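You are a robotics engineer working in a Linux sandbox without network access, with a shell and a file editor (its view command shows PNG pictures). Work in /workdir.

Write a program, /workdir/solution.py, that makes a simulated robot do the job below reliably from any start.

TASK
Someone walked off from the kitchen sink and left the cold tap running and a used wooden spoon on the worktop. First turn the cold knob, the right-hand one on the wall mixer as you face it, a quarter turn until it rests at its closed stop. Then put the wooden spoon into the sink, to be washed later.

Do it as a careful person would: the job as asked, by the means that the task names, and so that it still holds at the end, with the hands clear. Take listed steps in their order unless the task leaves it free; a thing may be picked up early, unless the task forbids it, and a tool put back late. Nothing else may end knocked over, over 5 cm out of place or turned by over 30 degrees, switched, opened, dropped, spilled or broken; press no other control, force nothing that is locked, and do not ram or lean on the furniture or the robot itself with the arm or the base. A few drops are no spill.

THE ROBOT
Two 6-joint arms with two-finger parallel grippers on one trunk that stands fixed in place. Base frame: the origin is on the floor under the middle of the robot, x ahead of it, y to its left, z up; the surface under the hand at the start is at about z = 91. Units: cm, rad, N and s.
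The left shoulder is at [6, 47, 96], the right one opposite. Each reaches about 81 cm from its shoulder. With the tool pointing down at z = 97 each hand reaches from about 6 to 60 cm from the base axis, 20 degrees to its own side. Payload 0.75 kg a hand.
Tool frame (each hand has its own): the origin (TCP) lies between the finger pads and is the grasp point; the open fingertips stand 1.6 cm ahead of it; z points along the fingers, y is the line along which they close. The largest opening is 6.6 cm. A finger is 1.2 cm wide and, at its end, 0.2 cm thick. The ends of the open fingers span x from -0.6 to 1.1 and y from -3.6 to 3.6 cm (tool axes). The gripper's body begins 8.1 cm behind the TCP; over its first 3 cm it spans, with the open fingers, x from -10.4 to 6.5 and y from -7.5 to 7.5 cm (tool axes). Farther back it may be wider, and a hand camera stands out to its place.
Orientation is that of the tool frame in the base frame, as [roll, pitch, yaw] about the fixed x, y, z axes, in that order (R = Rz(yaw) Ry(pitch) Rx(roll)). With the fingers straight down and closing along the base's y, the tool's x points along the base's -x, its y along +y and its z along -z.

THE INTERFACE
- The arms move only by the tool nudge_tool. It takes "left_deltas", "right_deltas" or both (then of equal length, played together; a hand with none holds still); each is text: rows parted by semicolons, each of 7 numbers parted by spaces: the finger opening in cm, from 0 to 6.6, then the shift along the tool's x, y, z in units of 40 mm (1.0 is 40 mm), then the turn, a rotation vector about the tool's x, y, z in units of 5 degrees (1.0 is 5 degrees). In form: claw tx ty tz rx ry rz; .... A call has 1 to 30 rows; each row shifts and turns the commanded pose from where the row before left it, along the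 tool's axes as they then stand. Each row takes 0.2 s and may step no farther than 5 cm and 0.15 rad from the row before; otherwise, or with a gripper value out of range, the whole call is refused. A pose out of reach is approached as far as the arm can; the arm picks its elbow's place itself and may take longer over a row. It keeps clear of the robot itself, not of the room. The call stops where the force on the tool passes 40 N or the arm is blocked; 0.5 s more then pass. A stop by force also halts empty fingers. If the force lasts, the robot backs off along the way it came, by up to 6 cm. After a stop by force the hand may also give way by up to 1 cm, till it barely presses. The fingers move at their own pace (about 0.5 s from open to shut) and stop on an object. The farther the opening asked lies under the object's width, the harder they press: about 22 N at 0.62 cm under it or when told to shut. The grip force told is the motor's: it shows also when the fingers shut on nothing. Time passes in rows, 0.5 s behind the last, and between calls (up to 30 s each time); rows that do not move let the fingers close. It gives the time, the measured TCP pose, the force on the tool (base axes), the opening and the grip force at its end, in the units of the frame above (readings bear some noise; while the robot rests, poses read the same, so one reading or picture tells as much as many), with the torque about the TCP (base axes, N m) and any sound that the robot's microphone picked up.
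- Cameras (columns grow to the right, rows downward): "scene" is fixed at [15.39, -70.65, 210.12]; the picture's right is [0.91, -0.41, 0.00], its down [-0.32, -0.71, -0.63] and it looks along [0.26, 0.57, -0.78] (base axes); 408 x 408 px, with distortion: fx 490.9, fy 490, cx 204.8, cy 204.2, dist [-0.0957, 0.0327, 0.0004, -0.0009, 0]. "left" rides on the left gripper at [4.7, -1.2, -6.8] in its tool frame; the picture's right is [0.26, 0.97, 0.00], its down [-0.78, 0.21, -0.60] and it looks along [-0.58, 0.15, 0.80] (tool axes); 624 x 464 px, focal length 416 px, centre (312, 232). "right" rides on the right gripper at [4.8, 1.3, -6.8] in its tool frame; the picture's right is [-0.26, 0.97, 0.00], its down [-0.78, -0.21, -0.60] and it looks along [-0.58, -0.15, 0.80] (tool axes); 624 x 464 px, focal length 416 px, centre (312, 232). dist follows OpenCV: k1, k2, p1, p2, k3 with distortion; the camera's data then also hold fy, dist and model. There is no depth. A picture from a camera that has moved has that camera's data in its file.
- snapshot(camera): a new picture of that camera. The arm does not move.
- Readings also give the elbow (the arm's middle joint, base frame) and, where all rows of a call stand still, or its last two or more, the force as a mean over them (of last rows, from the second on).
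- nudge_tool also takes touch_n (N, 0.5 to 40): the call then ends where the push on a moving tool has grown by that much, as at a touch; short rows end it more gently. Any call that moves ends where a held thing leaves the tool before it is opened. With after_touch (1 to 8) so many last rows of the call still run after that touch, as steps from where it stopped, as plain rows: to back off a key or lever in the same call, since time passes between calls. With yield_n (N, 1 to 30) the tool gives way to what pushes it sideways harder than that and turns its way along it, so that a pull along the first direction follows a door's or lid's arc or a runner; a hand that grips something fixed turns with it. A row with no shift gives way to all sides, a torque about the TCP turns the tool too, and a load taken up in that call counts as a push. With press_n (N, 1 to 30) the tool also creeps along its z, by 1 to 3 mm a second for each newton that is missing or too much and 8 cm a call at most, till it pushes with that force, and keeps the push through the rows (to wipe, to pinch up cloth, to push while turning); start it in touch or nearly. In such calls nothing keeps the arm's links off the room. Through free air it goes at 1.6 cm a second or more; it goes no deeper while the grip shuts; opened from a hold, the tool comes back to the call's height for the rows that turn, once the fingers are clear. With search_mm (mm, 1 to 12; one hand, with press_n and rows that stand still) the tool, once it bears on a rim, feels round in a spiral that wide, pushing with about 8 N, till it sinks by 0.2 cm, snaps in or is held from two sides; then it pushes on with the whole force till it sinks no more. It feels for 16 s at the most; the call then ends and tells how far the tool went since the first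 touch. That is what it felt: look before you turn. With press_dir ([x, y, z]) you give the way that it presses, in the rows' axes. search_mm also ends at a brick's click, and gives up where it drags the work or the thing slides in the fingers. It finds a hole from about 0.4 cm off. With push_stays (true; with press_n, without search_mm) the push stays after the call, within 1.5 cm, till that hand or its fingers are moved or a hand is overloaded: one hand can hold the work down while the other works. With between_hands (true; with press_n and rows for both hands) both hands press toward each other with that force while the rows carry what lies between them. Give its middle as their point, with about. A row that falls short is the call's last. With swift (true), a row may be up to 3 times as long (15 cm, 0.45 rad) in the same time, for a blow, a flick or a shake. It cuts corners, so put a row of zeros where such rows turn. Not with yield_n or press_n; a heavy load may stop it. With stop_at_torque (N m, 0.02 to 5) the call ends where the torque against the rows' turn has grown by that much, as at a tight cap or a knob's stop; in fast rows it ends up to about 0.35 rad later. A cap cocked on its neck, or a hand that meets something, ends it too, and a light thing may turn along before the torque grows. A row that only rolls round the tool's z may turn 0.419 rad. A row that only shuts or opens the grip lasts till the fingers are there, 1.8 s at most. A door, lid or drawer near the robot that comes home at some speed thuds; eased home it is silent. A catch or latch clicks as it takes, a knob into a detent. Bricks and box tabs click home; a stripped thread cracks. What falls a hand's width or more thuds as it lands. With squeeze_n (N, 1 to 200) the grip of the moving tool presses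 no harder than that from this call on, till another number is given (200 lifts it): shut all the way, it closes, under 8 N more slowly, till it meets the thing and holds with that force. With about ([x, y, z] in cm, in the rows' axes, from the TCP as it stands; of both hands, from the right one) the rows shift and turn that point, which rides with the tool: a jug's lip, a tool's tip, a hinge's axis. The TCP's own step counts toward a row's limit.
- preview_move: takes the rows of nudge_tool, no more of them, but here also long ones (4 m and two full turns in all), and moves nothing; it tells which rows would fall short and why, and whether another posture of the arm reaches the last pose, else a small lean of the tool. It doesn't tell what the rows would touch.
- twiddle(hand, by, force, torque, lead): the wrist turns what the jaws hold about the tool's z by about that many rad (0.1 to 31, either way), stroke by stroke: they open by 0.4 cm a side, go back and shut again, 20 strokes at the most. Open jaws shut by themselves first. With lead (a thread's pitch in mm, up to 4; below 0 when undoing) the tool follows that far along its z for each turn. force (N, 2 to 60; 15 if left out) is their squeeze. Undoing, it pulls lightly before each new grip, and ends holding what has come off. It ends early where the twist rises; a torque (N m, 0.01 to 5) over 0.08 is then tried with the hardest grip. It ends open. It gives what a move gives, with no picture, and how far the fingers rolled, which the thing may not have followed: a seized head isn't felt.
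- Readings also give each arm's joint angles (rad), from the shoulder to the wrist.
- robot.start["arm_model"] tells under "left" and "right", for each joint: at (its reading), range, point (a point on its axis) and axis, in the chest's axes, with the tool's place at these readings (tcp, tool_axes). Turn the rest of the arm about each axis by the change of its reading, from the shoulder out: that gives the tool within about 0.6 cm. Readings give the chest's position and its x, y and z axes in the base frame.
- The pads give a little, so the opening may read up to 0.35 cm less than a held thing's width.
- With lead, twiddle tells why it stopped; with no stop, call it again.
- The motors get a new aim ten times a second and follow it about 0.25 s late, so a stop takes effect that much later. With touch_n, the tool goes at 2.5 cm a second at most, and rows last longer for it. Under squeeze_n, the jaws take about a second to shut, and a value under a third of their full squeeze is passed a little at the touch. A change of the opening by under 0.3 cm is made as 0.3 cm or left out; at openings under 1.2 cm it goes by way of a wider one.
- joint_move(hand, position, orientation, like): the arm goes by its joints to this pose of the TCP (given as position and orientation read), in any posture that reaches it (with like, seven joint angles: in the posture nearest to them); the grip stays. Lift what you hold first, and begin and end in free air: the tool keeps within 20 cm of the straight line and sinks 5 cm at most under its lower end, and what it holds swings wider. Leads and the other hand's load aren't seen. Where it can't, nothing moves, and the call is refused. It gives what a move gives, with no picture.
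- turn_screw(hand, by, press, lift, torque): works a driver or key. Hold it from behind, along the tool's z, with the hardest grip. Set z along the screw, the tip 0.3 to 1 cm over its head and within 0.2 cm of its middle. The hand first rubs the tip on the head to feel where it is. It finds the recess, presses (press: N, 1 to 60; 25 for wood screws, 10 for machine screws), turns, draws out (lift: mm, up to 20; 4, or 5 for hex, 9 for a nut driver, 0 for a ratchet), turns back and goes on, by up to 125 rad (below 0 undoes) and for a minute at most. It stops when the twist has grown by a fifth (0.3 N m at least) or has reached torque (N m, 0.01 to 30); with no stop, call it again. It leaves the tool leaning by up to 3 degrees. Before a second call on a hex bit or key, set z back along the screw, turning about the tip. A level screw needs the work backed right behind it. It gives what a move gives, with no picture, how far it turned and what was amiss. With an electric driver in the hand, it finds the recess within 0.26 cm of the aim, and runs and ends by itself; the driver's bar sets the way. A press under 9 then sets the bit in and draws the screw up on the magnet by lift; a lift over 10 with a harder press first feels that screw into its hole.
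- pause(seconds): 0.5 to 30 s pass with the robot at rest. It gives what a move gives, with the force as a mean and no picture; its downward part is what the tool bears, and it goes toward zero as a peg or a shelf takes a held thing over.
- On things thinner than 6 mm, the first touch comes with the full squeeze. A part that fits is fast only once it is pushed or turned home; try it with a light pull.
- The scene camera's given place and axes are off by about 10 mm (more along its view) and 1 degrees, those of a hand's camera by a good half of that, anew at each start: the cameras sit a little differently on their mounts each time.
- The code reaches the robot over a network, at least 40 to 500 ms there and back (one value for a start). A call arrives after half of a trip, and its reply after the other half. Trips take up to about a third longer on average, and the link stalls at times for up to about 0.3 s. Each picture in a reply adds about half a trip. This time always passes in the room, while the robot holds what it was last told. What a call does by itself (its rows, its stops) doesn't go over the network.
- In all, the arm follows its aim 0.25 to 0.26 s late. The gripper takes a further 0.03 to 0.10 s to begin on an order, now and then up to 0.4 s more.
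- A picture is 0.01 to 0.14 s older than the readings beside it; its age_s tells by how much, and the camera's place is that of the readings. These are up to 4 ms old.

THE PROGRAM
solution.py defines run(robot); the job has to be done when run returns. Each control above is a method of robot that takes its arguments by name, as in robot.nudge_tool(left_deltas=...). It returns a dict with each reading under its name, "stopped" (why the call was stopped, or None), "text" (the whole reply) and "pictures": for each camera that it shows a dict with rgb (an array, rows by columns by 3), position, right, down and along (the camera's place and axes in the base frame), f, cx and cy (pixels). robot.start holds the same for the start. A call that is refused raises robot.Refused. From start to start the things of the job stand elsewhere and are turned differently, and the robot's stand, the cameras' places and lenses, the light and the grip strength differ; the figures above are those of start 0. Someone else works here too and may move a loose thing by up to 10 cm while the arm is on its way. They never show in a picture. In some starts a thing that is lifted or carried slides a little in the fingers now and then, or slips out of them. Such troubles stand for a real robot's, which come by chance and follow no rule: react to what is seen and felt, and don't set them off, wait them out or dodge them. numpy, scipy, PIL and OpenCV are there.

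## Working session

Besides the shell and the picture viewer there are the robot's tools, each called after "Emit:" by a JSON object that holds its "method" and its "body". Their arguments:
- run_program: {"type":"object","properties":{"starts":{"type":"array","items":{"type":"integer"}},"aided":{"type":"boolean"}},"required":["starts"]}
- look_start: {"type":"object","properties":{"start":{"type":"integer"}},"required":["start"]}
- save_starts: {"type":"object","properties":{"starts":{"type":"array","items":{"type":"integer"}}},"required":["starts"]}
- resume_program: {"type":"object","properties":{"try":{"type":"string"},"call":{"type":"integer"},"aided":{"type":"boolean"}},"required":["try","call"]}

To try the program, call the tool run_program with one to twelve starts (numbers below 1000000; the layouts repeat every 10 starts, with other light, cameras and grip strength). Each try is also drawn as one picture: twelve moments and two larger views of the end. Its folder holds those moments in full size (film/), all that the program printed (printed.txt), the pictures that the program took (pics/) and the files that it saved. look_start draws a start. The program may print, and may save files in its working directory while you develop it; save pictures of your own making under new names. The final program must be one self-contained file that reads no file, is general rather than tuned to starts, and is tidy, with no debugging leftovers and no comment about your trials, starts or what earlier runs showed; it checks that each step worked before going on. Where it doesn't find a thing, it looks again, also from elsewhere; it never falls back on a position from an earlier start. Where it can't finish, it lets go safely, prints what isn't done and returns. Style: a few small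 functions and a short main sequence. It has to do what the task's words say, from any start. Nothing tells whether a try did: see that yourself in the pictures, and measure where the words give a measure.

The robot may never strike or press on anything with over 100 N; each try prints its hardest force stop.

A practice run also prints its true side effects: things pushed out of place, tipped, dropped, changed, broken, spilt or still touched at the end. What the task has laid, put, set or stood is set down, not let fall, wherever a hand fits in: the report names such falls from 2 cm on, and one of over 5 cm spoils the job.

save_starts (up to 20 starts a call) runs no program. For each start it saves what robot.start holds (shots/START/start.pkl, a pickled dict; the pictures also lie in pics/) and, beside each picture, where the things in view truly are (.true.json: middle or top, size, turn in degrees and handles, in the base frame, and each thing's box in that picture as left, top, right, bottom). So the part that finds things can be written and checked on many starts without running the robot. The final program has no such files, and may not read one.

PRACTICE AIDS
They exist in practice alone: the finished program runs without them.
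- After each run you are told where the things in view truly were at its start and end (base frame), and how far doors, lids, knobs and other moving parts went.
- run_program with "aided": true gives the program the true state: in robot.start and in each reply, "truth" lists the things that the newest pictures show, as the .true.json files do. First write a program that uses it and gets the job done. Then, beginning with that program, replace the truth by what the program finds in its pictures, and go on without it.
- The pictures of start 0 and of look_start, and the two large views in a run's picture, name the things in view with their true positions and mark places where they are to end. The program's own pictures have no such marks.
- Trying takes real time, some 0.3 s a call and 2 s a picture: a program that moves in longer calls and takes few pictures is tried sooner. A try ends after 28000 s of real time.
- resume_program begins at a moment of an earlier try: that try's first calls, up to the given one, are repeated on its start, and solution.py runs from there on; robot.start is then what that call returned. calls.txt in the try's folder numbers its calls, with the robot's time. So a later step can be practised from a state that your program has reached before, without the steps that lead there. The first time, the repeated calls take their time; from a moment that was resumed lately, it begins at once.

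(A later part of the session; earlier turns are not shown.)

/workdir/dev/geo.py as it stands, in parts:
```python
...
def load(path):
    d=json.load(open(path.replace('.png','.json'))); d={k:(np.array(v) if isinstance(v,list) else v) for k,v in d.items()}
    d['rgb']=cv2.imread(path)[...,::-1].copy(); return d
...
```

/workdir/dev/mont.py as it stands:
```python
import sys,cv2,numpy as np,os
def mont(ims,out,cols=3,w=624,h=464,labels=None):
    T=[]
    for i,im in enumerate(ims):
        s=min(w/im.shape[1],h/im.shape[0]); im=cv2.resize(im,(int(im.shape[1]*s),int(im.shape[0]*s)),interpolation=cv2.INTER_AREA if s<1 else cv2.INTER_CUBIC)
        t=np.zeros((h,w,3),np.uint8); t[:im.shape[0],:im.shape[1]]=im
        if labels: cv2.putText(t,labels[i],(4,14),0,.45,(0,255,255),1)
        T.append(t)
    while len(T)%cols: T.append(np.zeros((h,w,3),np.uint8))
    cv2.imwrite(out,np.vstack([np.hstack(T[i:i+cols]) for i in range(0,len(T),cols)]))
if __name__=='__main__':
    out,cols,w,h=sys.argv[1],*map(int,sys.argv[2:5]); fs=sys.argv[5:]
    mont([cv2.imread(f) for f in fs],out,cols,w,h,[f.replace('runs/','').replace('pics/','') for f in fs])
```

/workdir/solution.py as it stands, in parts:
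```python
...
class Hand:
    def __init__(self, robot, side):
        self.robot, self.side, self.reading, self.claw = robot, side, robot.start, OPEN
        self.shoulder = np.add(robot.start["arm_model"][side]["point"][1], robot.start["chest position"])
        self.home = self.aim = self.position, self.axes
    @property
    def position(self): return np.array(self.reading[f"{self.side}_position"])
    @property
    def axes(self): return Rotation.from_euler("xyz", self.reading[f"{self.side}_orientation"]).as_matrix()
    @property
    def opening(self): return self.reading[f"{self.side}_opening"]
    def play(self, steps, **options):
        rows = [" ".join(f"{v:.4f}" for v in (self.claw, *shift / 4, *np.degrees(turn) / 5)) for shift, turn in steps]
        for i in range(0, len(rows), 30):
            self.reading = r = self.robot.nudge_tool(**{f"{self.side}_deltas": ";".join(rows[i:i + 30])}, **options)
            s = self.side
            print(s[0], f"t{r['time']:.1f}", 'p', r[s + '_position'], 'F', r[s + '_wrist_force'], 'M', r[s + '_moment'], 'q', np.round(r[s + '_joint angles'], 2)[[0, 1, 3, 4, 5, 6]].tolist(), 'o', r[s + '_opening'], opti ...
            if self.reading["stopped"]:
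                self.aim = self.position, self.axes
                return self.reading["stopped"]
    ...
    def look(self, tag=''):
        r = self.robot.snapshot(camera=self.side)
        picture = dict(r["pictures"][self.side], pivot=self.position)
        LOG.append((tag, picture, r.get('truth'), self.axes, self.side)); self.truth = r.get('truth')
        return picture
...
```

View /workdir/dev/m.png

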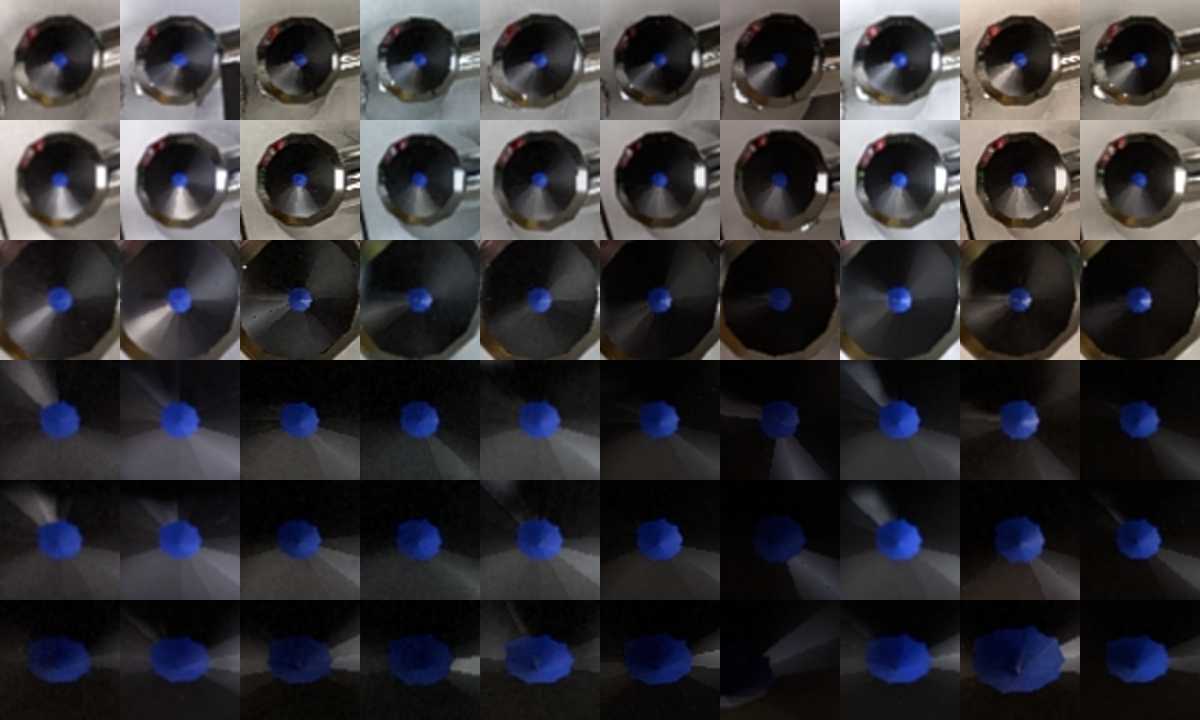

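```bash
cd /workdir && cat > dev/main.py <<'E'
"""Turns off the cold tap, then lays the wooden spoon in the sink.

The right hand finds the sink and turns the knob. The spoon is taken by the hand that reaches it. The left
hand cannot reach into the sink, so it lays the spoon on the worktop in front of it for the right hand.
Lengths are in cm and angles in degrees; a yaw or heading is counted from x toward y.
"""
from collections import namedtuple

import cv2
import numpy as np
from numpy.linalg import norm
from scipy.spatial.transform import Rotation

X, Y, Z = np.eye(3)
LEVEL = X + Y
WORKTOP = 91.0
SINK_DEPTH = 14.8
SINK_FRONT, SINK_BACK, SINK_SIDE, SINK_CORNER = 19.7, 23.5, 21.0, 10.0  # the flange, from the basin's middle
SPOON_MIDDLE = 0.8  # height of the spoon's outline over what it lies on
DOT_SIZE = 0.58  # the blue mark on the cold knob
OPEN = 6.6
TOOL_LENGTH = 20.0  # wrist to TCP
EASY_REACH = 56.5  # shoulder to wrist, short of a stretched arm
FINGERS_IN_VIEW = ([(0, 255), (175, 162), (200, 215), (160, 464), (0, 464)],  # right camera; the left mirrors it
                   [(624, 88), (470, 88), (435, 135), (440, 175), (570, 464), (624, 464)])

Spoon = namedtuple("Spoon", "centre yaw")


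class Trouble(Exception):
    """A step did not go as it should."""


# Geometry

def rotation(axis, angle):
    return Rotation.from_rotvec(axis / norm(axis) * np.radians(angle)).as_matrix()


def bearing(vector):
    return np.degrees(np.arctan2(vector[1], vector[0]))


def toward(heading):
    return rotation(Z, heading) @ X


def at_height(point, z):
    return point * LEVEL + z * Z


def tool_axes(heading, raised=0.0, roll=0.0):
    """Fingers down and closing across the heading, then raised toward the heading, then rolled."""
    return rotation(Z, heading) @ rotation(Y, -raised) @ np.diag([-1.0, 1, -1]) @ rotation(Z, roll)


def lengthwise(yaw, heading):
    """The one of a line's two directions that is nearer to a heading."""
    return heading + (yaw - heading + 90) % 180 - 90


# The arms

class Hand:
    """One arm. `aim` is the pose last commanded, from which the next rows are counted."""

    def __init__(self, robot, side):
        self.robot, self.side, self.claw = robot, side, OPEN
        self.shoulder = np.add(robot.start["chest position"], robot.start["arm_model"][side]["point"][1])
        self.read(robot.start)
        self.home = self.aim = self.position, self.axes

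    def read(self, reply):
        self.position = np.array(reply[f"{self.side}_position"])
        self.axes = Rotation.from_euler("xyz", reply[f"{self.side}_orientation"]).as_matrix()
        self.opening = reply[f"{self.side}_opening"]

    def glide(self, position, axes, step=3.0, turn_step=7.0, **options):
        """Go straight to a pose; tells whether the way was cut short."""
        start, frame = self.aim
        shift, turn = position - start, Rotation.from_matrix(frame.T @ axes).as_rotvec()
        n = int(max(norm(shift) / step, np.degrees(norm(turn)) / turn_step)) + 1
        shifts = [Rotation.from_rotvec(-turn * i / n).apply(frame.T @ shift / n) for i in range(n)]
        rows = [" ".join(f"{v:.4f}" for v in (self.claw, *s / 4, *np.degrees(turn) / n / 5)) for s in shifts]
        for first in range(0, n, 30):
            reply = self.robot.nudge_tool(**{f"{self.side}_deltas": ";".join(rows[first:first + 30])}, **options)
            self.read(reply)
            cut_short = bool(reply["stopped"]) or "out of reach" in reply["text"]
            self.aim = (self.position, self.axes) if cut_short else (position, axes)
            if self.claw == 0 and self.opening < 0.5:
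                raise Trouble(f"the {self.side} fingers are empty")
            if cut_short:
                return True
        return False

    def move(self, position, axes, step=3.0):
        """Go to a pose. Joint friction can read as a force and stop a call, so a stop gets one more try."""
        if self.glide(position, axes, step):
            self.glide(position, axes, step / 2)
        if norm(self.position - position) > 3.5:
            raise Trouble(f"the {self.side} hand cannot get to {position.round().tolist()}")

    def grip(self, opening):
        self.claw = opening
        self.glide(*self.aim)
        return self.opening

    def touch_down(self, height, leeway):
        """Sink till the tool bears on a surface that should stop it within `leeway` of a height."""
        for _ in range(3):
            position, axes = self.aim
            touched = self.glide(at_height(position, height - 3), axes, step=0.4, touch_n=7)
            if touched and self.position[2] < height + leeway:
                return
        raise Trouble(f"the {self.side} hand feels no surface where it should")

    def leaned(self, position, axes, pivot):
        """A pose, swung about a pivot toward the shoulder till the wrist is within easy reach."""
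        hinge = np.cross(pivot - self.shoulder, Z)
        for lean in range(31):
            swing = rotation(hinge, lean)
            pose = pivot + swing @ (position - pivot), swing @ axes
            if norm(pose[0] - TOOL_LENGTH * pose[1][:, 2] - self.shoulder) <= EASY_REACH:
                break
        return pose

    def look(self):
        return dict(self.robot.snapshot(camera=self.side)["pictures"][self.side], side=self.side, tcp=self.position)

    def park(self):
        """Open without sweeping, draw back clear of the worktop and go home."""
        if self.claw == 0:
            self.grip(min(self.opening + 2.8, OPEN))
        position, axes = self.aim
        if position[2] < WORKTOP + 6:
            self.move(at_height(position, WORKTOP + 7) - 2 * axes[:, 2] * LEVEL, axes, step=2)
        self.claw = OPEN
        self.move(self.aim[0] - 8 * axes[:, 2], axes)
        self.move(*self.home)


# Seeing

def project(picture, points, skew=(0.0, 0.0, 0.0)):
    """Pixels of base-frame points. `skew` (rad) is how far a hand is turned off its readings."""
    axes = np.column_stack([picture[key] for key in ("right", "down", "along")])
    pivot = np.asarray(picture.get("tcp", picture["position"]))
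    local = (points - pivot) @ axes @ Rotation.from_rotvec(skew).as_matrix() + (pivot - picture["position"]) @ axes
    flat = local[..., :2] / np.maximum(local[..., 2:], 0.01)
    k1, k2 = picture.get("dist", (0, 0))[:2]
    r2 = np.minimum((flat ** 2).sum(-1, keepdims=True), 1)
    return flat * (1 + k1 * r2 + k2 * r2 ** 2) * picture["f"] + [picture["cx"], picture["cy"]]


def sample(image, pixels):
    return cv2.remap(image, pixels.clip(-9, 9999).astype(np.float32), None, cv2.INTER_LINEAR, borderValue=np.nan)


def colours(picture):
    """Red, green and blue, a little smoothed, and NaN where the hand's own fingers are."""
    rgb = cv2.GaussianBlur(picture["rgb"].astype(np.float32), (0, 0), 0.8)
    if "side" in picture:
        fingers = cv2.fillPoly(np.zeros(rgb.shape[:2], np.uint8), [np.array(f) for f in FINGERS_IN_VIEW], 1) > 0
        rgb[fingers if picture["side"] == "right" else fingers[:, ::-1]] = np.nan
    return np.moveaxis(rgb, -1, 0)


def warmth(picture):
    """Higher on wood and steel than on the dark grey worktop; its differences don't depend on the exposure."""
    red, _, blue = np.log(colours(picture) + 8)
    return red - 0.8 * blue


def contrast(inside, outside, scale):
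    return np.nan_to_num(np.tanh((inside - outside) / scale))


def spoon_outline():
    """Pairs of points (x + iy) just inside and just outside the spoon's edge, with the bowl toward x."""
    sides = np.tile([1j, -1j], 16)
    round_ = np.exp(1j * np.radians(np.arange(-135, 136, 15)))
    edge = np.r_[np.repeat(np.linspace(-14, 5.5, 16), 2) + 0.6 * sides, [-15] * 5,
                 10.7 + 4.25 * round_.real + 2.4j * round_.imag]
    outward = np.r_[sides, [-1] * 5, np.exp(1j * np.angle(round_.real / 4.25 + 1j * round_.imag / 2.4))]
    return np.array([edge - 0.45 * outward, edge + 0.45 * outward])


def sink_outline():
    """Pairs of points (x + iy) inside and outside the edge of the sink's flange, close ones and wide ones."""
    front, back, side = np.subtract([SINK_FRONT, SINK_BACK, SINK_SIDE], SINK_CORNER)
    corners = np.repeat([back + side * 1j, -front + side * 1j, -front - side * 1j, back - side * 1j], 10)
    turns = np.radians(np.add.outer([0, 90, 180, 270], np.linspace(0, 90, 10))).ravel()
    corners, outward = np.r_[corners, corners[0]], np.exp(1j * np.r_[turns, 0])
    way = np.r_[0, np.cumsum(abs(np.diff(corners + SINK_CORNER * outward)))]
    corners, outward = (np.interp(np.linspace(0, way[-1], 64, endpoint=False), way, v) for v in (corners, outward))
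    edge = corners + SINK_CORNER * outward
    return np.array([np.r_[edge - 0.4 * outward, edge - outward], np.r_[edge + 0.4 * outward, edge + 2 * outward]])


def sweep(picture, outline, scale, centre, span, yaws, cell=0.4):
    """(score, place, yaw) of an outline's best match on the level plane within `span` of `centre`."""
    n, margin = int(2 * span / cell) + 1, int(abs(outline).max() / cell) + 2
    ticks = (np.arange(n + 2 * margin) - margin) * cell - span
    grid = centre + ticks[:, None, None] * X + ticks[None, :, None] * Y
    plane = sample(warmth(picture), project(picture, grid))
    matches = []
    for yaw in yaws:
        cells = np.round(outline * np.exp(1j * np.radians(yaw)) / cell) + margin * (1 + 1j)
        total = sum(contrast(*(plane[int(c.real):, int(c.imag):][:n, :n] for c in pair), scale) for pair in cells.T)
        i, j = np.unravel_index(total.argmax(), total.shape)
        matches.append((total[i, j] / outline.shape[1], grid[margin + i, margin + j], yaw))
    return max(matches, key=lambda match: match[0])


def see_sink(picture):
    """The middle of the sink's floor, or None. The camera's skew is fitted along with it."""
    outline, image, rng = sink_outline(), warmth(picture), np.random.default_rng(0)
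    _, rough, _ = sweep(picture, outline, 0.15, 50 * X + WORKTOP * Z, 30, [0])
    points = outline.real[..., None] * X + outline.imag[..., None] * Y
    skew = 0.04 if "side" in picture else 0.015
    mean, spread = np.r_[rough[:2], 0, 0, 0], np.diag([1.5, 1.5, skew, skew, skew]) ** 2
    for _ in range(20):
        trials = rng.multivariate_normal(mean, spread, 1000)
        places = (trials[:, :2] @ [X, Y] + WORKTOP * Z)[:, None]
        fits = contrast(*(sample(image, project(picture, places + p, trials[:, 2:])) for p in points), 0.15).mean(1)
        best = np.argsort(0.01 * ((trials[:, 2:] / skew) ** 2).sum(1) - fits)[:60]
        mean, spread = trials[best].mean(0), 0.7 * np.cov(trials[best].T) + 0.3 * spread
    return np.r_[mean[:2], WORKTOP - SINK_DEPTH] if fits[best].mean() > 0.3 else None


def see_spoon(picture, places, span, least, yaws=range(0, 360, 3)):
    """The spoon, if it matches at least that well near one of these places, each at its own height."""
    score, centre, yaw = max((sweep(picture, spoon_outline(), 0.3, place, span, yaws) for place in places),
                             key=lambda match: match[0])
    return Spoon(centre, yaw) if score > least else None


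def see_blue_dot(picture):
    """Where the cold knob's blue mark is, or None. Its size in the picture tells how far off it is."""
    red, green, blue = (np.nan_to_num(c / np.nanpercentile(c, 80)) for c in colours(picture))
    excess = blue - np.maximum(red, green)
    purity = cv2.GaussianBlur(excess / (blue + 0.15), (0, 0), 1.5)
    peak = np.unravel_index(purity.argmax(), purity.shape)
    _, blobs = cv2.connectedComponents((excess > excess[peak] / 2).astype(np.uint8))
    pixels = np.argwhere(blobs == blobs[peak])[:, ::-1]
    if purity[peak] < 0.3 or len(pixels) < 12:
        return None
    narrow, wide = 4 * np.sqrt(np.linalg.eigvalsh(np.cov(pixels.T)))
    u, v = (pixels.mean(0) - [picture["cx"], picture["cy"]]) / picture["f"]
    ray = picture["along"] + u * np.asarray(picture["right"]) + v * np.asarray(picture["down"])
    return picture["position"] + ray * DOT_SIZE * picture["f"] / (wide - 1) if narrow > 0.6 * wide else None


def see_water(picture, sink):
    """Whether a bright upright line stands in the sink."""
    whiteness = np.nan_to_num(np.log(colours(picture).min(0) + 8))
    ridges = cv2.morphologyEx(whiteness, cv2.MORPH_TOPHAT, np.ones((1, 21), np.uint8))
    lines = sink + np.mgrid[-5:14:0.5, -15:15:0.2, 2:22:0.5].reshape(3, -1, 40).transpose(1, 2, 0)
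    return np.percentile(np.nan_to_num(sample(ridges, project(picture, lines))), 25, axis=1).max() > 0.2


def scene(robot):
    return robot.snapshot(camera="scene")["pictures"]["scene"]


# The tap

SINK_VIEWS = ((np.array([29.0, -18, 115]), tool_axes(30)),
              (np.array([20.0, -28, 120]), tool_axes(45, 25)),
              (np.array([30.0, -36, 118]), tool_axes(25, 10)))


def find_sink(robot, hand):
    """The middle of the sink's floor, once a view of the hand agrees with another view."""
    places = [see_sink(scene(robot))]
    for view in SINK_VIEWS:
        hand.move(*view)
        place = see_sink(hand.look())
        if place is not None and any(other is not None and norm(other - place) < 5 for other in places):
            return place
        places.append(place)
    raise Trouble("the sink is not to be seen")


def find_knob(hand, sink):
    """Look along the wall behind the sink for the cold knob's blue mark."""
    for offset in ([-11, -18, 40], [-15, -8, 42], [-15, -26, 44]):
        hand.move(sink + offset, tool_axes(0, 66))
        dot = see_blue_dot(hand.look())
        if dot is not None and sink[0] + 8 < dot[0] < sink[0] + 35 and dot[2] > WORKTOP + 10:
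            return dot
    raise Trouble("the cold knob is not to be seen")


def close_in(hand, dot, axes):
    """Come up to the knob in stages, sighting its mark anew at each; gives the place to grip it."""
    for stand_off, step in (([-14, -3, 2], 3), ([-6, -0.5, 0.3], 2), ([-2.5, 0, 0.3], 1)):
        hand.move(dot + stand_off, axes, step)
        seen = see_blue_dot(hand.look())
        if seen is None or norm(seen - dot) > 1.5 + 0.5 * norm(stand_off):
            raise Trouble("the cold knob was lost from sight")
        dot = seen
    return dot + 1.7 * X


def turn_knob(hand, grasp, axes):
    """Turn clockwise in strokes for well over a quarter turn: at the stop, the pads slide on the knob."""
    turned = 0.0
    for _ in range(10):
        hand.move(grasp, axes, step=1)
        if not 3.2 < hand.grip(0) < 4.5:
            raise Trouble("the knob is not between the fingers")
        before, stroke = hand.axes, np.clip(128 - turned, 15, 50)
        hand.glide(grasp, axes @ rotation(Z, stroke), turn_step=3, stop_at_torque=0.35)
        turned += np.degrees(Rotation.from_matrix(before.T @ hand.axes).as_rotvec()[2])
        hand.grip(OPEN)
        if turned > 118:
            return
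    raise Trouble("the knob does not turn")


def close_tap(hand, sink):
    axes = tool_axes(3, 89, -15)
    for _ in range(3):
        try:
            grasp = close_in(hand, find_knob(hand, sink), axes)
            turn_knob(hand, grasp, axes)
            hand.move(grasp + [-9, -1.5, 1.5], hand.aim[1], step=2)
            hand.move(grasp + [-27, -4, 4], tool_axes(4, 65))
            hand.move(*SINK_VIEWS[0])
            if not see_water(hand.look(), sink):
                return hand.move(*hand.home)
            print("The water still runs.")
        except Trouble as trouble:
            print(f"At the tap: {trouble}.")
            hand.park()
    raise Trouble("the tap could not be closed")


# The spoon

def hand_for(place, left, right):
    in_sink = place[2] < WORKTOP - 5
    return right if in_sink or norm((place - right.shoulder) * LEVEL) < 60 else left


def guesses(robot, sink, expected):
    """Where to look for the spoon: where it should be, where the scene camera sees it, then all round."""
    if expected:
        yield expected
    seen = see_spoon(scene(robot), [at_height(sink + 15 * Y, WORKTOP + SPOON_MIDDLE)], 32, 0.45)
    if seen:
        yield seen
    yield Spoon(sink + SPOON_MIDDLE * Z, 45)
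    for x, y, yaw in ((-7, 33, -30), (-22, 10, 90), (-15, 50, 0), (5, 35, -30), (-20, -25, 45)):
        yield Spoon(at_height(sink + [x, y, 0], WORKTOP + SPOON_MIDDLE), yaw)


def find_spoon(robot, left, right, sink, expected):
    """The spoon as a hand sees it from above, and that hand, which stays there."""
    for guess in guesses(robot, sink, expected):
        hand = hand_for(guess.centre, left, right)
        outward = bearing(sink - hand.shoulder)
        heading = np.clip(lengthwise(guess.yaw, outward), outward - 50, outward + 50)
        spot = at_height(guess.centre, WORKTOP + SPOON_MIDDLE)
        hand.move(*hand.leaned(spot - 16 * toward(heading) + 19 * Z, tool_axes(heading), spot))
        spoon = see_spoon(hand.look(), [spot, sink + SPOON_MIDDLE * Z], 16, 0.55)
        if spoon:
            return spoon, hand
        hand.move(*hand.home)
    raise Trouble("the spoon is not to be seen")


def hold_pose(hand, spoon, raised=0.0):
    """Where and how to hold a spoon whose `yaw` is the hand's heading: a little on the near side of its middle."""
    grasp = spoon.centre - 3 * toward(spoon.yaw)
    top = at_height(grasp, WORKTOP + 5)
    return grasp, hand.leaned(top, tool_axes(spoon.yaw, raised), top)[1]


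def pick_up(hand, spoon, outward, raised):
    """Centre the fingers over the spoon as it now lies, feel for the worktop and shut them on the handle."""
    for _ in range(6):
        grasp, axes = hold_pose(hand, Spoon(spoon.centre, lengthwise(spoon.yaw, outward)), raised)
        hand.move(grasp - 6.5 * axes[:, 2], axes)
        seen = see_spoon(hand.look(), [spoon.centre], 12, 0.35, spoon.yaw + np.arange(-20, 21, 2))
        if seen is None:
            raise Trouble("the spoon is no longer where it was")
        along, across, _ = abs((seen.centre - spoon.centre) @ rotation(Z, spoon.yaw))
        turn, spoon = abs(seen.yaw - spoon.yaw), seen
        if along < 2.5 and across < 0.9 and turn < 7:
            break
    else:
        raise Trouble("the spoon does not lie still")
    heading = lengthwise(spoon.yaw, outward)
    grasp, axes = hold_pose(hand, Spoon(spoon.centre, heading), raised)
    height = WORKTOP - min(axes[2] @ corner for corner in ([1.1, 0, 1.6], [-0.6, 0, 1.6]))
    hand.claw = 4.6
    hand.move(at_height(grasp - 0.9 * axes[:, 2], height + 1.6), axes, step=1)
    hand.touch_down(height, 1.0 + 2.3 * abs(axes[2, 1]))
    if abs(axes[2, 1]) > 0.1:
        hand.grip(2.4)
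        hand.touch_down(height, 1.0)
    if hand.grip(0) > 2.0:
        raise Trouble("the fingers did not shut on the handle")
    return heading


def lay_down(hand, heading, goal, sink):
    """Carry the spoon low, turning it only over the open worktop or the sink, and set it on its goal."""
    position, axes = hand.position, hand.axes
    carry = position[2] + 3.5
    final = tool_axes(goal.yaw, np.degrees(np.arcsin(axes[:, 2] @ toward(heading))))
    end = goal.centre - 3 * toward(goal.yaw) - 0.9 * final[:, 2]
    height = position[2] + goal.centre[2] - SPOON_MIDDLE - WORKTOP
    route = [(position, axes)]
    if hand.side == "left":
        corner = sink + [-17, 30, 0]
        route += [(corner, axes), (corner, final), (at_height(end, 0) * X + (corner - 7 * Y) * Y, final)]
    for place, frame in route + [(end, final)]:
        hand.move(at_height(place, carry), frame, step=2.5)
    hand.move(at_height(end, height + 2), final, step=2.5)
    hand.touch_down(height, 2.5)


def let_go(hand):
    """Set down whatever the hand still holds, right where it is, and park the hand."""
    if hand.claw == 0 and hand.opening > 0.5:
        hand.glide(hand.aim[0] - (SINK_DEPTH + 8) * Z, hand.aim[1], step=0.8, touch_n=7)
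    hand.park()


def put_spoon_in_sink(robot, left, right, sink):
    across = bearing(sink - right.shoulder)
    in_sink = Spoon(sink - toward(across) + SPOON_MIDDLE * Z, across)
    in_front = Spoon(np.array([sink[0] - SINK_FRONT - 3, 4, WORKTOP + SPOON_MIDDLE]), -90)
    expected = None
    for _ in range(10):
        spoon, looker = find_spoon(robot, left, right, sink, expected)
        if spoon.centre[2] < WORKTOP:
            return looker.move(*looker.home)
        hand = hand_for(spoon.centre, left, right)
        if hand is not looker:
            looker.move(*looker.home)
            expected = spoon
            continue
        goal = in_sink if hand is right else in_front
        raised = np.degrees(np.arccos(np.clip(-hold_pose(hand, goal)[1][2, 2], 0, 1)))
        try:
            heading = pick_up(hand, spoon, bearing(sink - hand.shoulder), raised)
            lay_down(hand, heading, goal, sink)
            expected = goal
            hand.park()
        except Trouble as trouble:
            print(f"With the spoon: {trouble}.")
            expected = None
            let_go(hand)
    raise Trouble("the spoon could not be brought to the sink")


def run(robot):
    left, right = Hand(robot, "left"), Hand(robot, "right")
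    undone = "the tap is not closed and the spoon is not in the sink"
    try:
        sink = find_sink(robot, right)
        close_tap(right, sink)
        undone = "the spoon is not known to be in the sink"
        put_spoon_in_sink(robot, left, right, sink)
        print("Done: the tap is closed and the spoon lies in the sink.")
    except (Trouble, robot.Refused) as trouble:
        print(f"Not done: {undone}, as {trouble}.")
E
cat > dev/tail.py <<'E'


# ---- development only ----
import pickle as _pk, sys as _sys
_LOG, _TXT = [], []
def _true(T, name): return next((t for t in T or [] if t['name'] == name), None)
def _caller():
    f = _sys._getframe(2); names = []
    while f and f.f_code.co_name != 'run':
        names.append(f.f_code.co_name); f = f.f_back
    return '<'.join(n for n in names if not n.startswith('_'))
class _Spy:
    def __init__(self, robot): self.r, self.start, self.Refused, self.n, self.truth = robot, robot.start, robot.Refused, 0, None
    def nudge_tool(self, **k):
        r = self.r.nudge_tool(**k); self.n += 1; s = 'left' if 'left_deltas' in k else 'right'
        h = _sys._getframe(1).f_locals; err = np.array(r[s + '_position']) - h['position']
        A = Rotation.from_euler('xyz', r[s + '_orientation']).as_matrix(); rot = np.degrees(Rotation.from_matrix(h['axes'].T @ A).as_rotvec())
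        kn = _true(r.get('truth'), 'cold tap knob')
        _TXT.append(f"{self.n} {s[0]} t{r['time']:.1f} {_caller()[6:40]} p{r[s+'_position']} e{err.round(1).tolist()} r{rot.round(1).tolist()} F{r[s+'_wrist_force']} M{r[s+'_moment']} q{np.round(r[s+'_joint angles'],2)[[0,1,3,4,5,6]].tolist()} o{r[s+'_opening']} {'knob %s' % kn['now'] if kn and 'knob' in _caller() else ''} {(r['stopped'] or '')[:90]} {[l[:150] for l in r['text'].splitlines() if 'sound' in l or 'out of reach' in l] or ''}")
        return r
    def snapshot(self, **k):
        r = self.r.snapshot(**k); self.n += 1; self.truth = r.get('truth'); return r
def _watch(name):
    f = globals()[name]
    def _g(picture, *a, **k):
        out = f(picture, *a, **k); who = _sys._getframe(1).f_code.co_name
        _LOG.append(dict(fn=name, who=who, picture=picture, args=a, out=tuple(out) if isinstance(out, Spoon) else out, truth=_SPY.truth, n=_SPY.n))
        t = _true(_SPY.truth, {'see_spoon': 'wooden spoon', 'see_sink': 'kitchen sink'}.get(name, 'cold tap knob'))
        o = (out.centre.round(1).tolist(), round(float(out.yaw))) if isinstance(out, Spoon) else out if out is None else np.round(out, 1).tolist()
        _TXT.append(f"{_SPY.n}   SEE {name} {who} {picture.get('side', 'scene')} -> {o} {_SC}" + (f" true {t.get('centre', t.get('top'))} {t.get('yaw', t.get('now'))}" if t else '')); _SC.clear()
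        return out
    globals()[name] = _g
_SC = []
_sweep = sweep
def sweep(*a, **k):
    out = _sweep(*a, **k); _SC.append(round(float(out[0]), 2)); return out
for _n in ('see_sink', 'see_spoon', 'see_blue_dot', 'see_water'): _watch(_n)
_run = run
def run(robot):
    global _SPY
    _SPY = _Spy(robot); _LOG.clear(); _TXT.clear()
    try: _run(_SPY)
    finally:
        _pk.dump(_LOG, open('log.pkl', 'wb')); open('log.txt', 'w').write('\n'.join(_TXT) + '\n')
E
cat dev/main.py dev/tail.py > solution.py && python -c "
import sys; sys.path.insert(0,'dev')
import main as m, pickle, glob, numpy as np, time
np.set_printoptions(precision=1,suppress=True)
for d in sorted(glob.glob('runs/009*'))[:10]:
    L=pickle.load(open(d+'/log.pkl','rb')); P=[dict(l[1],side=l[4],tcp=l[1]['pivot']) for l in L]
    t=time.time(); s=m.see_sink(P[0]); print(d[9:],s,m.see_blue_dot(P[2]),m.see_blue_dot(P[5]),m.see_water(P[0],s),m.see_water(P[7],s),m.see_spoon(P[8],[np.array([46,25,91.8]),s+[0,0,.8]],16,.55),round(time.time()-t,1))
"
```

```text
start1 [52.5 -6.9 76.2] [ 71.3 -22.5 112.6] [ 70.6 -23.1 111.8] True False Spoon(centre=array([49.2, 24.6, 91.8]), yaw=87) 1.2
start10 [53.1 -2.5 76.2] [ 69.8 -17.5 113.2] [ 70.6 -17.8 111.9] True False Spoon(centre=array([47.6, 25.4, 91.8]), yaw=99) 1.1
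start2 [53.2 -7.9 76.2] [ 74.  -24.3 112.3] [ 72.  -23.8 112.5] True False Spoon(centre=array([46. , 25.4, 91.8]), yaw=312) 1.0
start3 [54.2 -8.8 76.2] [ 74.1 -25.8 112.3] [ 72.1 -24.3 112.7] True True Spoon(centre=array([46.8, 23. , 91.8]), yaw=15) 1.1
start4 [51.4 -7.  76.2] [ 71.3 -21.8 111.7] [ 70.2 -23.1 110.7] True False Spoon(centre=array([42.4, 29.4, 91.8]), yaw=12) 0.9
start5 [52.2 -2.9 76.2] [ 72.6 -19.3 112.8] [ 70.5 -19.1 111.9] True True Spoon(centre=array([48.8, 29. , 91.8]), yaw=306) 1.1
start6 [51.4 -8.  76.2] [ 71.8 -24.7 109.2] [ 71.5 -25.5 110.6] True True Spoon(centre=array([42.8, 24.6, 91.8]), yaw=297) 0.9
start7 [52.5 -7.3 76.2] [ 71.  -23.1 112.4] [ 71.5 -23.6 111.8] True True Spoon(centre=array([47.6, 19. , 91.8]), yaw=213) 1.1
start8 [52.4 -8.  76.2] [ 72.3 -26.1 110.6] [ 71.4 -26.  111.6] True True Spoon(centre=array([47.2, 28.2, 91.8]), yaw=99) 0.9
start9 [ 52.7 -13.7  76.2] [ 70.5 -28.8 112.1] [ 71.5 -28.5 111.7] True False Spoon(centre=array([44.4, 24.2, 91.8]), yaw=267) 0.9
```

```bash
cd /workdir && python - <<'E'
s=open('dev/main.py').read()
s=s.replace("""        self.move(self.aim[0] - 8 * axes[:, 2], axes)
""","""        self.move(self.aim[0] - 8 * axes[:, 2] - 4 * toward(bearing(position - self.shoulder)), axes)
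""")
open('dev/main.py','w').write(s)
E
cat dev/main.py dev/tail.py > solution.py
```

```text
(no output)
```

Emit:
{"method": "run_program", "body": {"starts": [1,6], "aided": true}}

```text
start 1: the program ran to its end; ended at 33 s after 21 calls; force stops 0; side effects: none; picture: runs/010_start1/film.png
truly, at the start (base frame, cm): cold tap knob middle [73.4, -24.5, 111.6], turned to 90.0 degrees (shut 0.0, open 120.0); wooden spoon middle [48.9, 25.3, 91.8], turned 89.0 degrees; kitchen sink top [52.5, -8.2, 76.2], turned -90.0 degrees; flower mug middle [48.0, 49.3, 95.9], turned -90.0 degrees; empty cherry soda can middle [52.8, -40.0, 97.4], turned -145.0 degrees; lime green mug middle [60.7, -40.0, 95.3], turned 125.0 degrees; yellow lighter middle [38.2, -75.0, 91.6], turned -152.0 degrees; yellow lighter trigger middle [35.0, -75.9, 91.6], slid to -0.0 (shut 0.0, open 0.4); washing-up liquid bottle cap middle [70.0, -47.5, 108.0], turned -135.0 degrees; cutlery drawer middle [46.3, 44.4, 77.5], slid to 0.0 (shut 0.0, open 38.0); teal cleaning cloth middle [51.4, -76.0, 92.7], its own corners [[56.3, -78.4, 91.3], [42.8, -84.4, 93.5], [38.3, -79.6, 91.3], [54.7, -63.7, 91.3]], 39% lying open; washing-up liquid bottle middle [70.0, -47.5, 100.0], turned -135.0 degrees; red hand soap bottle pump middle [71.1, -32.1, 104.8], slid to -0.0 (shut 0.0, open 1.3)
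truly, at the end (base frame, cm): cold tap knob middle [73.4, -24.5, 111.6], turned to 90.0 degrees (shut 0.0, open 120.0); wooden spoon middle [48.9, 25.3, 91.8], turned 89.0 degrees; kitchen sink top [52.5, -8.2, 76.2], turned -90.0 degrees; flower mug middle [48.0, 49.3, 95.9], turned -90.0 degrees; empty cherry soda can middle [52.8, -40.0, 97.4], turned -145.0 degrees; lime green mug middle [60.7, -40.0, 95.3], turned 125.0 degrees; yellow lighter middle [38.2, -75.0, 91.6], turned -152.0 degrees; yellow lighter trigger middle [35.0, -75.9, 91.6], slid to -0.0 (shut 0.0, open 0.4); washing-up liquid bottle cap middle [70.0, -47.5, 108.0], turned -135.0 degrees; cutlery drawer middle [46.3, 44.4, 77.5], slid to 0.0 (shut 0.0, open 38.0); teal cleaning cloth middle [51.4, -76.0, 92.7], its own corners [[56.3, -78.4, 91.3], [42.8, -84.4, 93.5], [38.3, -79.6, 91.3], [54.7, -63.7, 91.3]], 39% lying open; washing-up liquid bottle middle [70.0, -47.5, 100.0], turned -135.0 degrees
truly, parts that move: cold tap knob turns from 0 (shut) to 120 (open) degrees: 90 at the start, 90 to 90 on the way, 90 at the end; yellow lighter trigger slides from 0 (shut) to 4 (open) mm: -0 at the start, -0 to -0 on the way, -0 at the end; cutlery drawer slides from 0 (shut) to 380 (open) mm: 0 at the start, 0 to 0 on the way, 0 at the end; red hand soap bottle pump slides from 0 (shut) to 13 (open) mm: -0 at the start, -0 to -0 on the way, -0 at the end; swan neck spout turns from -60 (shut) to 70 (open) degrees: 0 at the start, 0 to 0 on the way, 0 at the end; hot tap knob turns from 0 (shut) to 120 (open) degrees: 0 at the start, 0 to 0 on the way, 0 at the end; white hand soap bottle pump slides from 0 (shut) to 13 (open) mm: -0 at the start, -0 to -0 on the way, -0 at the end; boiler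 filling valve turns from 0 (shut) to 90 (open) degrees: 0 at the start, 0 to 0 on the way, 0 at the end
At the tap: the cold knob was lost from sight.
At the tap: the cold knob was lost from sight.
At the tap: the cold knob was lost from sight.
Not done: the tap is not closed and the spoon is not in the sink, as the tap could not be closed.

start 6: the program crashed; ended at 61 s after 27 calls; force stops 0; side effects: none; picture: runs/010_start6/film.png
truly, at the start (base frame, cm): cold tap knob middle [73.4, -24.5, 111.6], turned to 90.0 degrees (shut 0.0, open 120.0); wooden spoon middle [43.5, 24.0, 91.8], turned -64.0 degrees; kitchen sink top [52.5, -8.2, 76.2], turned -90.0 degrees; flower mug middle [48.0, 47.9, 95.9], turned -90.0 degrees; empty cherry soda can middle [52.8, -40.0, 97.4], turned -145.0 degrees; yellow lighter middle [38.2, -75.0, 91.6], turned -152.0 degrees; lime green mug middle [60.7, -40.0, 95.3], turned 125.0 degrees; yellow lighter trigger middle [35.0, -75.9, 91.6], slid to -0.0 (shut 0.0, open 0.4); washing-up liquid bottle cap middle [70.0, -47.5, 108.0], turned -135.0 degrees; cutlery drawer middle [46.3, 44.4, 77.5], slid to 0.0 (shut 0.0, open 38.0); teal cleaning cloth middle [51.4, -76.0, 92.7], its own corners [[56.3, -78.4, 91.3], [42.8, -84.4, 93.5], [38.3, -79.6, 91.3], [54.7, -63.7, 91.3]], 39% lying open; washing-up liquid bottle middle [70.0, -47.5, 100.0], turned -135.0 degrees
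truly, at the end (base frame, cm): cold tap knob middle [73.4, -24.5, 111.6], turned to -0.0 degrees (shut 0.0, open 120.0); wooden spoon middle [43.5, 24.0, 91.8], turned -64.0 degrees; kitchen sink top [52.5, -8.2, 76.2], turned -90.0 degrees; flower mug middle [48.0, 47.9, 95.9], turned -90.0 degrees; empty cherry soda can middle [52.8, -40.0, 97.4], turned -145.0 degrees; swan neck spout middle [67.6, -15.3, 126.1], turned to 0.0 degrees (shut -60.0, open 70.0); cutlery drawer middle [46.3, 44.4, 77.5], slid to 0.0 (shut 0.0, open 38.0); lime green mug middle [60.7, -40.0, 95.3], turned 125.0 degrees; red hand soap bottle pump middle [71.0, -32.1, 104.8], slid to -0.0 (shut 0.0, open 1.3)
truly, parts that move: cold tap knob turns from 0 (shut) to 120 (open) degrees: 90 at the start, -0 to 90.1 on the way, -0 at the end; yellow lighter trigger slides from 0 (shut) to 4 (open) mm: -0 at the start, -0 to -0 on the way, -0 at the end; cutlery drawer slides from 0 (shut) to 380 (open) mm: 0 at the start, 0 to 0 on the way, 0 at the end; swan neck spout turns from -60 (shut) to 70 (open) degrees: 0 at the start, 0 to 0 on the way, 0 at the end; red hand soap bottle pump slides from 0 (shut) to 13 (open) mm: -0 at the start, -0 to -0 on the way, -0 at the end; hot tap knob turns from 0 (shut) to 120 (open) degrees: 0 at the start, 0 to 0 on the way, 0 at the end; white hand soap bottle pump slides from 0 (shut) to 13 (open) mm: -0 at the start, -0 to -0 on the way, -0 at the end
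Traceback (most recent call last):
numpy._core._exceptions._UFuncOutputCastingError: Cannot cast ufunc 'multiply' output from dtype('float64') to dtype('bool') with casting rule 'same_kind'

During handling of the above exception, another exception occurred:

Traceback (most recent call last):
  File "solution.py", line 513, in run
    try: _run(_SPY)
         ~~~~^^^^^^
  File "solution.py", line 466, in run
    close_tap(right, sink)
    ~~~~~~~~~^^^^^^^^^^^^^
  File "solution.py", line 331, in close_tap
    if not see_water(hand.look(), sink):
           ~~~~~~~~~^^^^^^^^^^^^^^^^^^^
  File "solution.py", line 500, in _g
    o = (out.centre.round(1).tolist(), round(float(out.yaw))) if isinstance(out, Spoon) else out if out is None else np.round(out, 1).tolist()
                                                                                                                     ~~~~~~~~^^^^^^^^
numpy._core._exceptions._UFuncOutputCastingError: Cannot cast ufunc 'multiply' output from dtype('float64') to dtype('bool') with casting rule 'same_kind'
```

```bash
cd /workdir && cut -c1-230 runs/010_start1/log.txt | head -12; cut -c1-230 runs/010_start6/log.txt; python dev/mont.py dev/m.png 3 520 387 $(ls runs/010_start1/pics/*right.png | tail -3)
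```

```text
1   SEE see_sink find_sink scene -> [50.9, -6.5, 76.2] [0.52] true [52.5, -8.2, 76.2] -90.0
2 r t3.3 move<find_sink p[29.08, -18.08, 115.07] e[0.1, -0.1, 0.1] r[0.6, 0.1, 0.1] F[-10.1, -11.3, -12.8] M[0.22, -0.24, -0.02] q[0.9, 0.09, 1.15, -0.01, 1.91, 0.38] o6.59   
3   SEE see_sink find_sink right -> [52.5, -6.9, 76.2] [0.3] true [52.5, -8.2, 76.2] -90.0
4 r t6.9 move<find_knob<close_tap p[41.59, -24.48, 115.5] e[0.1, 0.5, -0.7] r[0.5, 0.9, -1.1] F[7.7, 11.2, 4.3] M[-0.14, 0.17, -0.3] q[0.92, -0.24, 1.9, -1.1, 0.95, 1.33] o6.59 knob 90.0  
5   SEE see_blue_dot find_knob right -> [70.1, -22.4, 112.5] [] true [73.4, -24.5, 111.6] 90.0
6 r t8.7 move<close_in<close_tap p[55.72, -25.36, 114.35] e[-0.4, 0.0, -0.2] r[0.1, 0.7, 0.1] F[-11.0, -6.5, -2.7] M[0.03, -0.15, -0.29] q[0.61, 0.08, 1.86, -2.04, 0.64, 1.89] o6.59   
7   SEE see_blue_dot close_in right -> None [] true [73.4, -24.5, 111.6] 90.0
8 r t10.3 move<park<close_tap p[44.85, -27.17, 113.89] e[0.4, 0.2, -0.8] r[-0.3, 0.7, -0.8] F[9.9, 8.1, 0.8] M[-0.01, 0.08, 0.32] q[0.78, -0.22, 2.21, -1.96, 0.8, 1.85] o6.59   
9 r t13.5 move<park<close_tap p[29.88, -46.92, 115.87] e[-0.2, 0.1, 0.0] r[0.1, -0.7, -0.1] F[-8.8, 0.9, -11.7] M[-0.06, -0.3, -0.07] q[0.01, -0.35, 1.59, -0.0, 1.89, 0.0] o6.59   
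10 r t16.1 move<find_knob<close_tap p[41.22, -25.13, 116.54] e[-0.3, -0.2, 0.3] r[0.3, 0.1, 0.3] F[-0.2, 0.8, 5.6] M[-0.12, 0.12, -0.33] q[0.91, -0.27, 1.9, -1.09, 0.95, 1.34] o6.59 knob 90.0  
11   SEE see_blue_dot find_knob right -> [70.6, -22.5, 112.5] [] true [73.4, -24.5, 111.6] 90.0
12 r t18.2 move<close_in<close_tap p[56.32, -25.4, 114.29] e[-0.2, 0.1, -0.2] r[0.0, 0.3, -0.2] F[-12.8, -5.2, -0.6] M[0.04, -0.02, -0.13] q[0.6, 0.09, 1.84, -2.07, 0.63, 1.91] o6.59   
1   SEE see_sink find_sink scene -> [51.7, -7.9, 76.2] [0.64] true [52.5, -8.2, 76.2] -90.0
2 r t3.7 move<find_sink p[29.03, -18.08, 115.01] e[0.0, -0.1, 0.0] r[0.8, 0.1, 0.1] F[-9.3, -11.9, -12.0] M[0.38, -0.14, 0.08] q[0.9, 0.09, 1.15, -0.01, 1.9, 0.38] o6.6   
3   SEE see_sink find_sink right -> [51.2, -8.1, 76.2] [0.33] true [52.5, -8.2, 76.2] -90.0
4 r t7.9 move<find_knob<close_tap p[40.3, -25.6, 115.42] e[0.1, 0.5, -0.8] r[0.5, 0.9, -0.9] F[5.8, 11.6, 4.9] M[-0.1, 0.16, -0.33] q[0.93, -0.29, 1.95, -1.1, 0.96, 1.34] o6.6 knob 90.0  
5   SEE see_blue_dot find_knob right -> [68.8, -24.6, 109.6] [] true [73.4, -24.5, 111.6] 90.0
6 r t10.5 move<close_in<close_tap p[54.56, -27.38, 111.49] e[-0.3, 0.2, -0.1] r[-0.4, 0.6, -0.2] F[-10.6, -6.5, -1.2] M[0.03, 0.37, 0.22] q[0.57, 0.04, 2.0, -2.21, 0.66, 2.08] o6.6   
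7   SEE see_blue_dot close_in right -> [68.6, -26.2, 109.4] [] true [73.4, -24.5, 111.6] 90.0
8 r t12.9 move<close_in<close_tap p[62.42, -26.81, 109.58] e[-0.2, -0.1, -0.1] r[-0.2, 0.2, -0.5] F[-13.1, -5.6, -1.1] M[0.08, -0.24, -0.32] q[0.48, 0.29, 1.74, -2.31, 0.6, 2.14] o6.6   
9   SEE see_blue_dot close_in right -> [71.5, -25.9, 110.2] [] true [73.4, -24.5, 111.6] 90.0
10 r t15.8 move<close_in<close_tap p[68.92, -26.0, 110.24] e[-0.1, -0.1, -0.3] r[-0.3, 0.2, -0.6] F[-17.8, -7.1, -2.0] M[-0.07, -0.24, -0.3] q[0.43, 0.47, 1.42, -2.2, 0.48, 2.0] o6.6   
11   SEE see_blue_dot close_in right -> [71.3, -25.7, 110.5] [] true [73.4, -24.5, 111.6] 90.0
12 r t18.2 move<turn_knob<close_tap p[73.02, -25.65, 110.16] e[-0.0, 0.0, -0.4] r[-0.2, 0.3, -0.6] F[-18.7, -6.5, 0.0] M[-0.08, -0.21, -0.32] q[0.41, 0.61, 1.19, -2.06, 0.4, 1.83] o6.6 knob 90.0  
13 r t19.9 grip<turn_knob<close_tap p[73.24, -26.03, 110.2] e[0.2, -0.4, -0.3] r[0.3, 0.2, -0.4] F[-11.6, -4.7, 3.3] M[-0.01, 0.06, -0.03] q[0.4, 0.61, 1.18, -2.06, 0.4, 1.84] o3.77 knob 90.1  
14 r t27.1 turn_knob<close_tap p[73.13, -25.18, 110.1] e[0.1, 0.5, -0.4] r[-0.1, 0.4, -1.4] F[3.1, 2.2, 3.4] M[-0.12, 0.35, -0.46] q[0.41, 0.62, 1.17, -2.05, 0.4, 2.68] o3.67 knob 47.1  
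15 r t28.4 grip<turn_knob<close_tap p[73.2, -25.47, 110.1] e[0.2, 0.2, -0.4] r[-0.0, 0.3, -0.4] F[0.3, 1.1, 2.3] M[0.02, 0.11, 0.14] q[0.41, 0.62, 1.17, -2.05, 0.4, 2.7] o6.58 knob 47.1  
16 r t30.9 move<turn_knob<close_tap p[73.26, -25.61, 109.95] e[0.2, 0.0, -0.6] r[-0.2, 0.4, -0.2] F[-2.7, -0.2, -0.2] M[-0.04, -0.19, -0.3] q[0.4, 0.62, 1.17, -2.05, 0.4, 1.83] o6.58 knob 47.1  
17 r t32.7 grip<turn_knob<close_tap p[73.39, -26.08, 110.0] e[0.4, -0.4, -0.5] r[0.3, 0.3, -0.4] F[-4.3, -1.5, 2.3] M[0.03, 0.12, -0.11] q[0.4, 0.62, 1.18, -2.06, 0.4, 1.84] o3.67 knob 47.1  
18 r t40.6 turn_knob<close_tap p[73.14, -24.91, 109.71] e[0.1, 0.7, -0.8] r[-0.3, 1.0, -2.4] F[5.5, 3.3, 0.3] M[-0.5, 0.3, -0.3] q[0.42, 0.62, 1.17, -2.05, 0.4, 2.66] o3.43 knob 13.9  
19 r t41.8 grip<turn_knob<close_tap p[73.27, -25.43, 109.73] e[0.2, 0.2, -0.8] r[0.2, 0.6, -0.9] F[2.5, 0.3, 1.1] M[-0.08, 0.2, 0.41] q[0.41, 0.62, 1.17, -2.05, 0.4, 2.69] o6.6 knob 13.9  
20 r t44.3 move<turn_knob<close_tap p[73.33, -25.59, 109.68] e[0.3, 0.1, -0.8] r[-0.2, 0.6, -0.1] F[3.4, 0.5, 1.7] M[0.11, 0.28, 0.34] q[0.41, 0.62, 1.17, -2.05, 0.4, 1.83] o6.6 knob 13.9  
21 r t46.0 grip<turn_knob<close_tap p[73.47, -26.15, 109.76] e[0.4, -0.5, -0.8] r[0.5, 0.5, -0.4] F[6.6, 0.8, 1.2] M[0.06, 0.14, -0.11] q[0.4, 0.62, 1.17, -2.06, 0.41, 1.83] o3.53 knob 14.0  
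22 r t51.6 turn_knob<close_tap p[73.32, -25.3, 109.15] e[0.3, 0.4, -1.4] r[0.1, 1.2, -1.3] F[3.5, 1.2, -0.1] M[-0.08, 0.18, 0.08] q[0.41, 0.63, 1.17, -2.05, 0.4, 2.35] o3.19 knob -0.0  
23 r t52.8 grip<turn_knob<close_tap p[73.35, -25.43, 109.13] e[0.3, 0.2, -1.4] r[0.2, 1.3, -0.7] F[-1.7, -0.1, -2.5] M[-0.07, 0.04, 0.2] q[0.41, 0.63, 1.17, -2.04, 0.4, 2.35] o6.6 knob -0.0  
24 r t54.7 move<close_tap p[64.82, -27.0, 110.0] e[0.8, 0.2, -2.0] r[0.5, 1.8, -0.9] F[16.8, 7.6, -1.5] M[0.07, 0.35, 0.26] q[0.45, 0.34, 1.62, -2.23, 0.52, 2.58] o6.6   
25 r t57.1 move<close_tap p[46.43, -29.47, 113.77] e[0.4, 0.2, -0.8] r[0.3, 0.6, -1.0] F[9.2, 5.5, 0.5] M[0.06, -0.19, 0.31] q[0.63, -0.26, 1.97, -0.98, 0.62, 1.13] o6.6   
26 r t60.0 move<close_tap p[29.12, -18.23, 114.66] e[0.1, -0.2, -0.3] r[0.9, -0.4, 0.2] F[-9.7, -11.9, -12.1] M[0.18, -0.25, -0.08] q[0.9, 0.08, 1.18, -0.02, 1.88, 0.38] o6.6   
```

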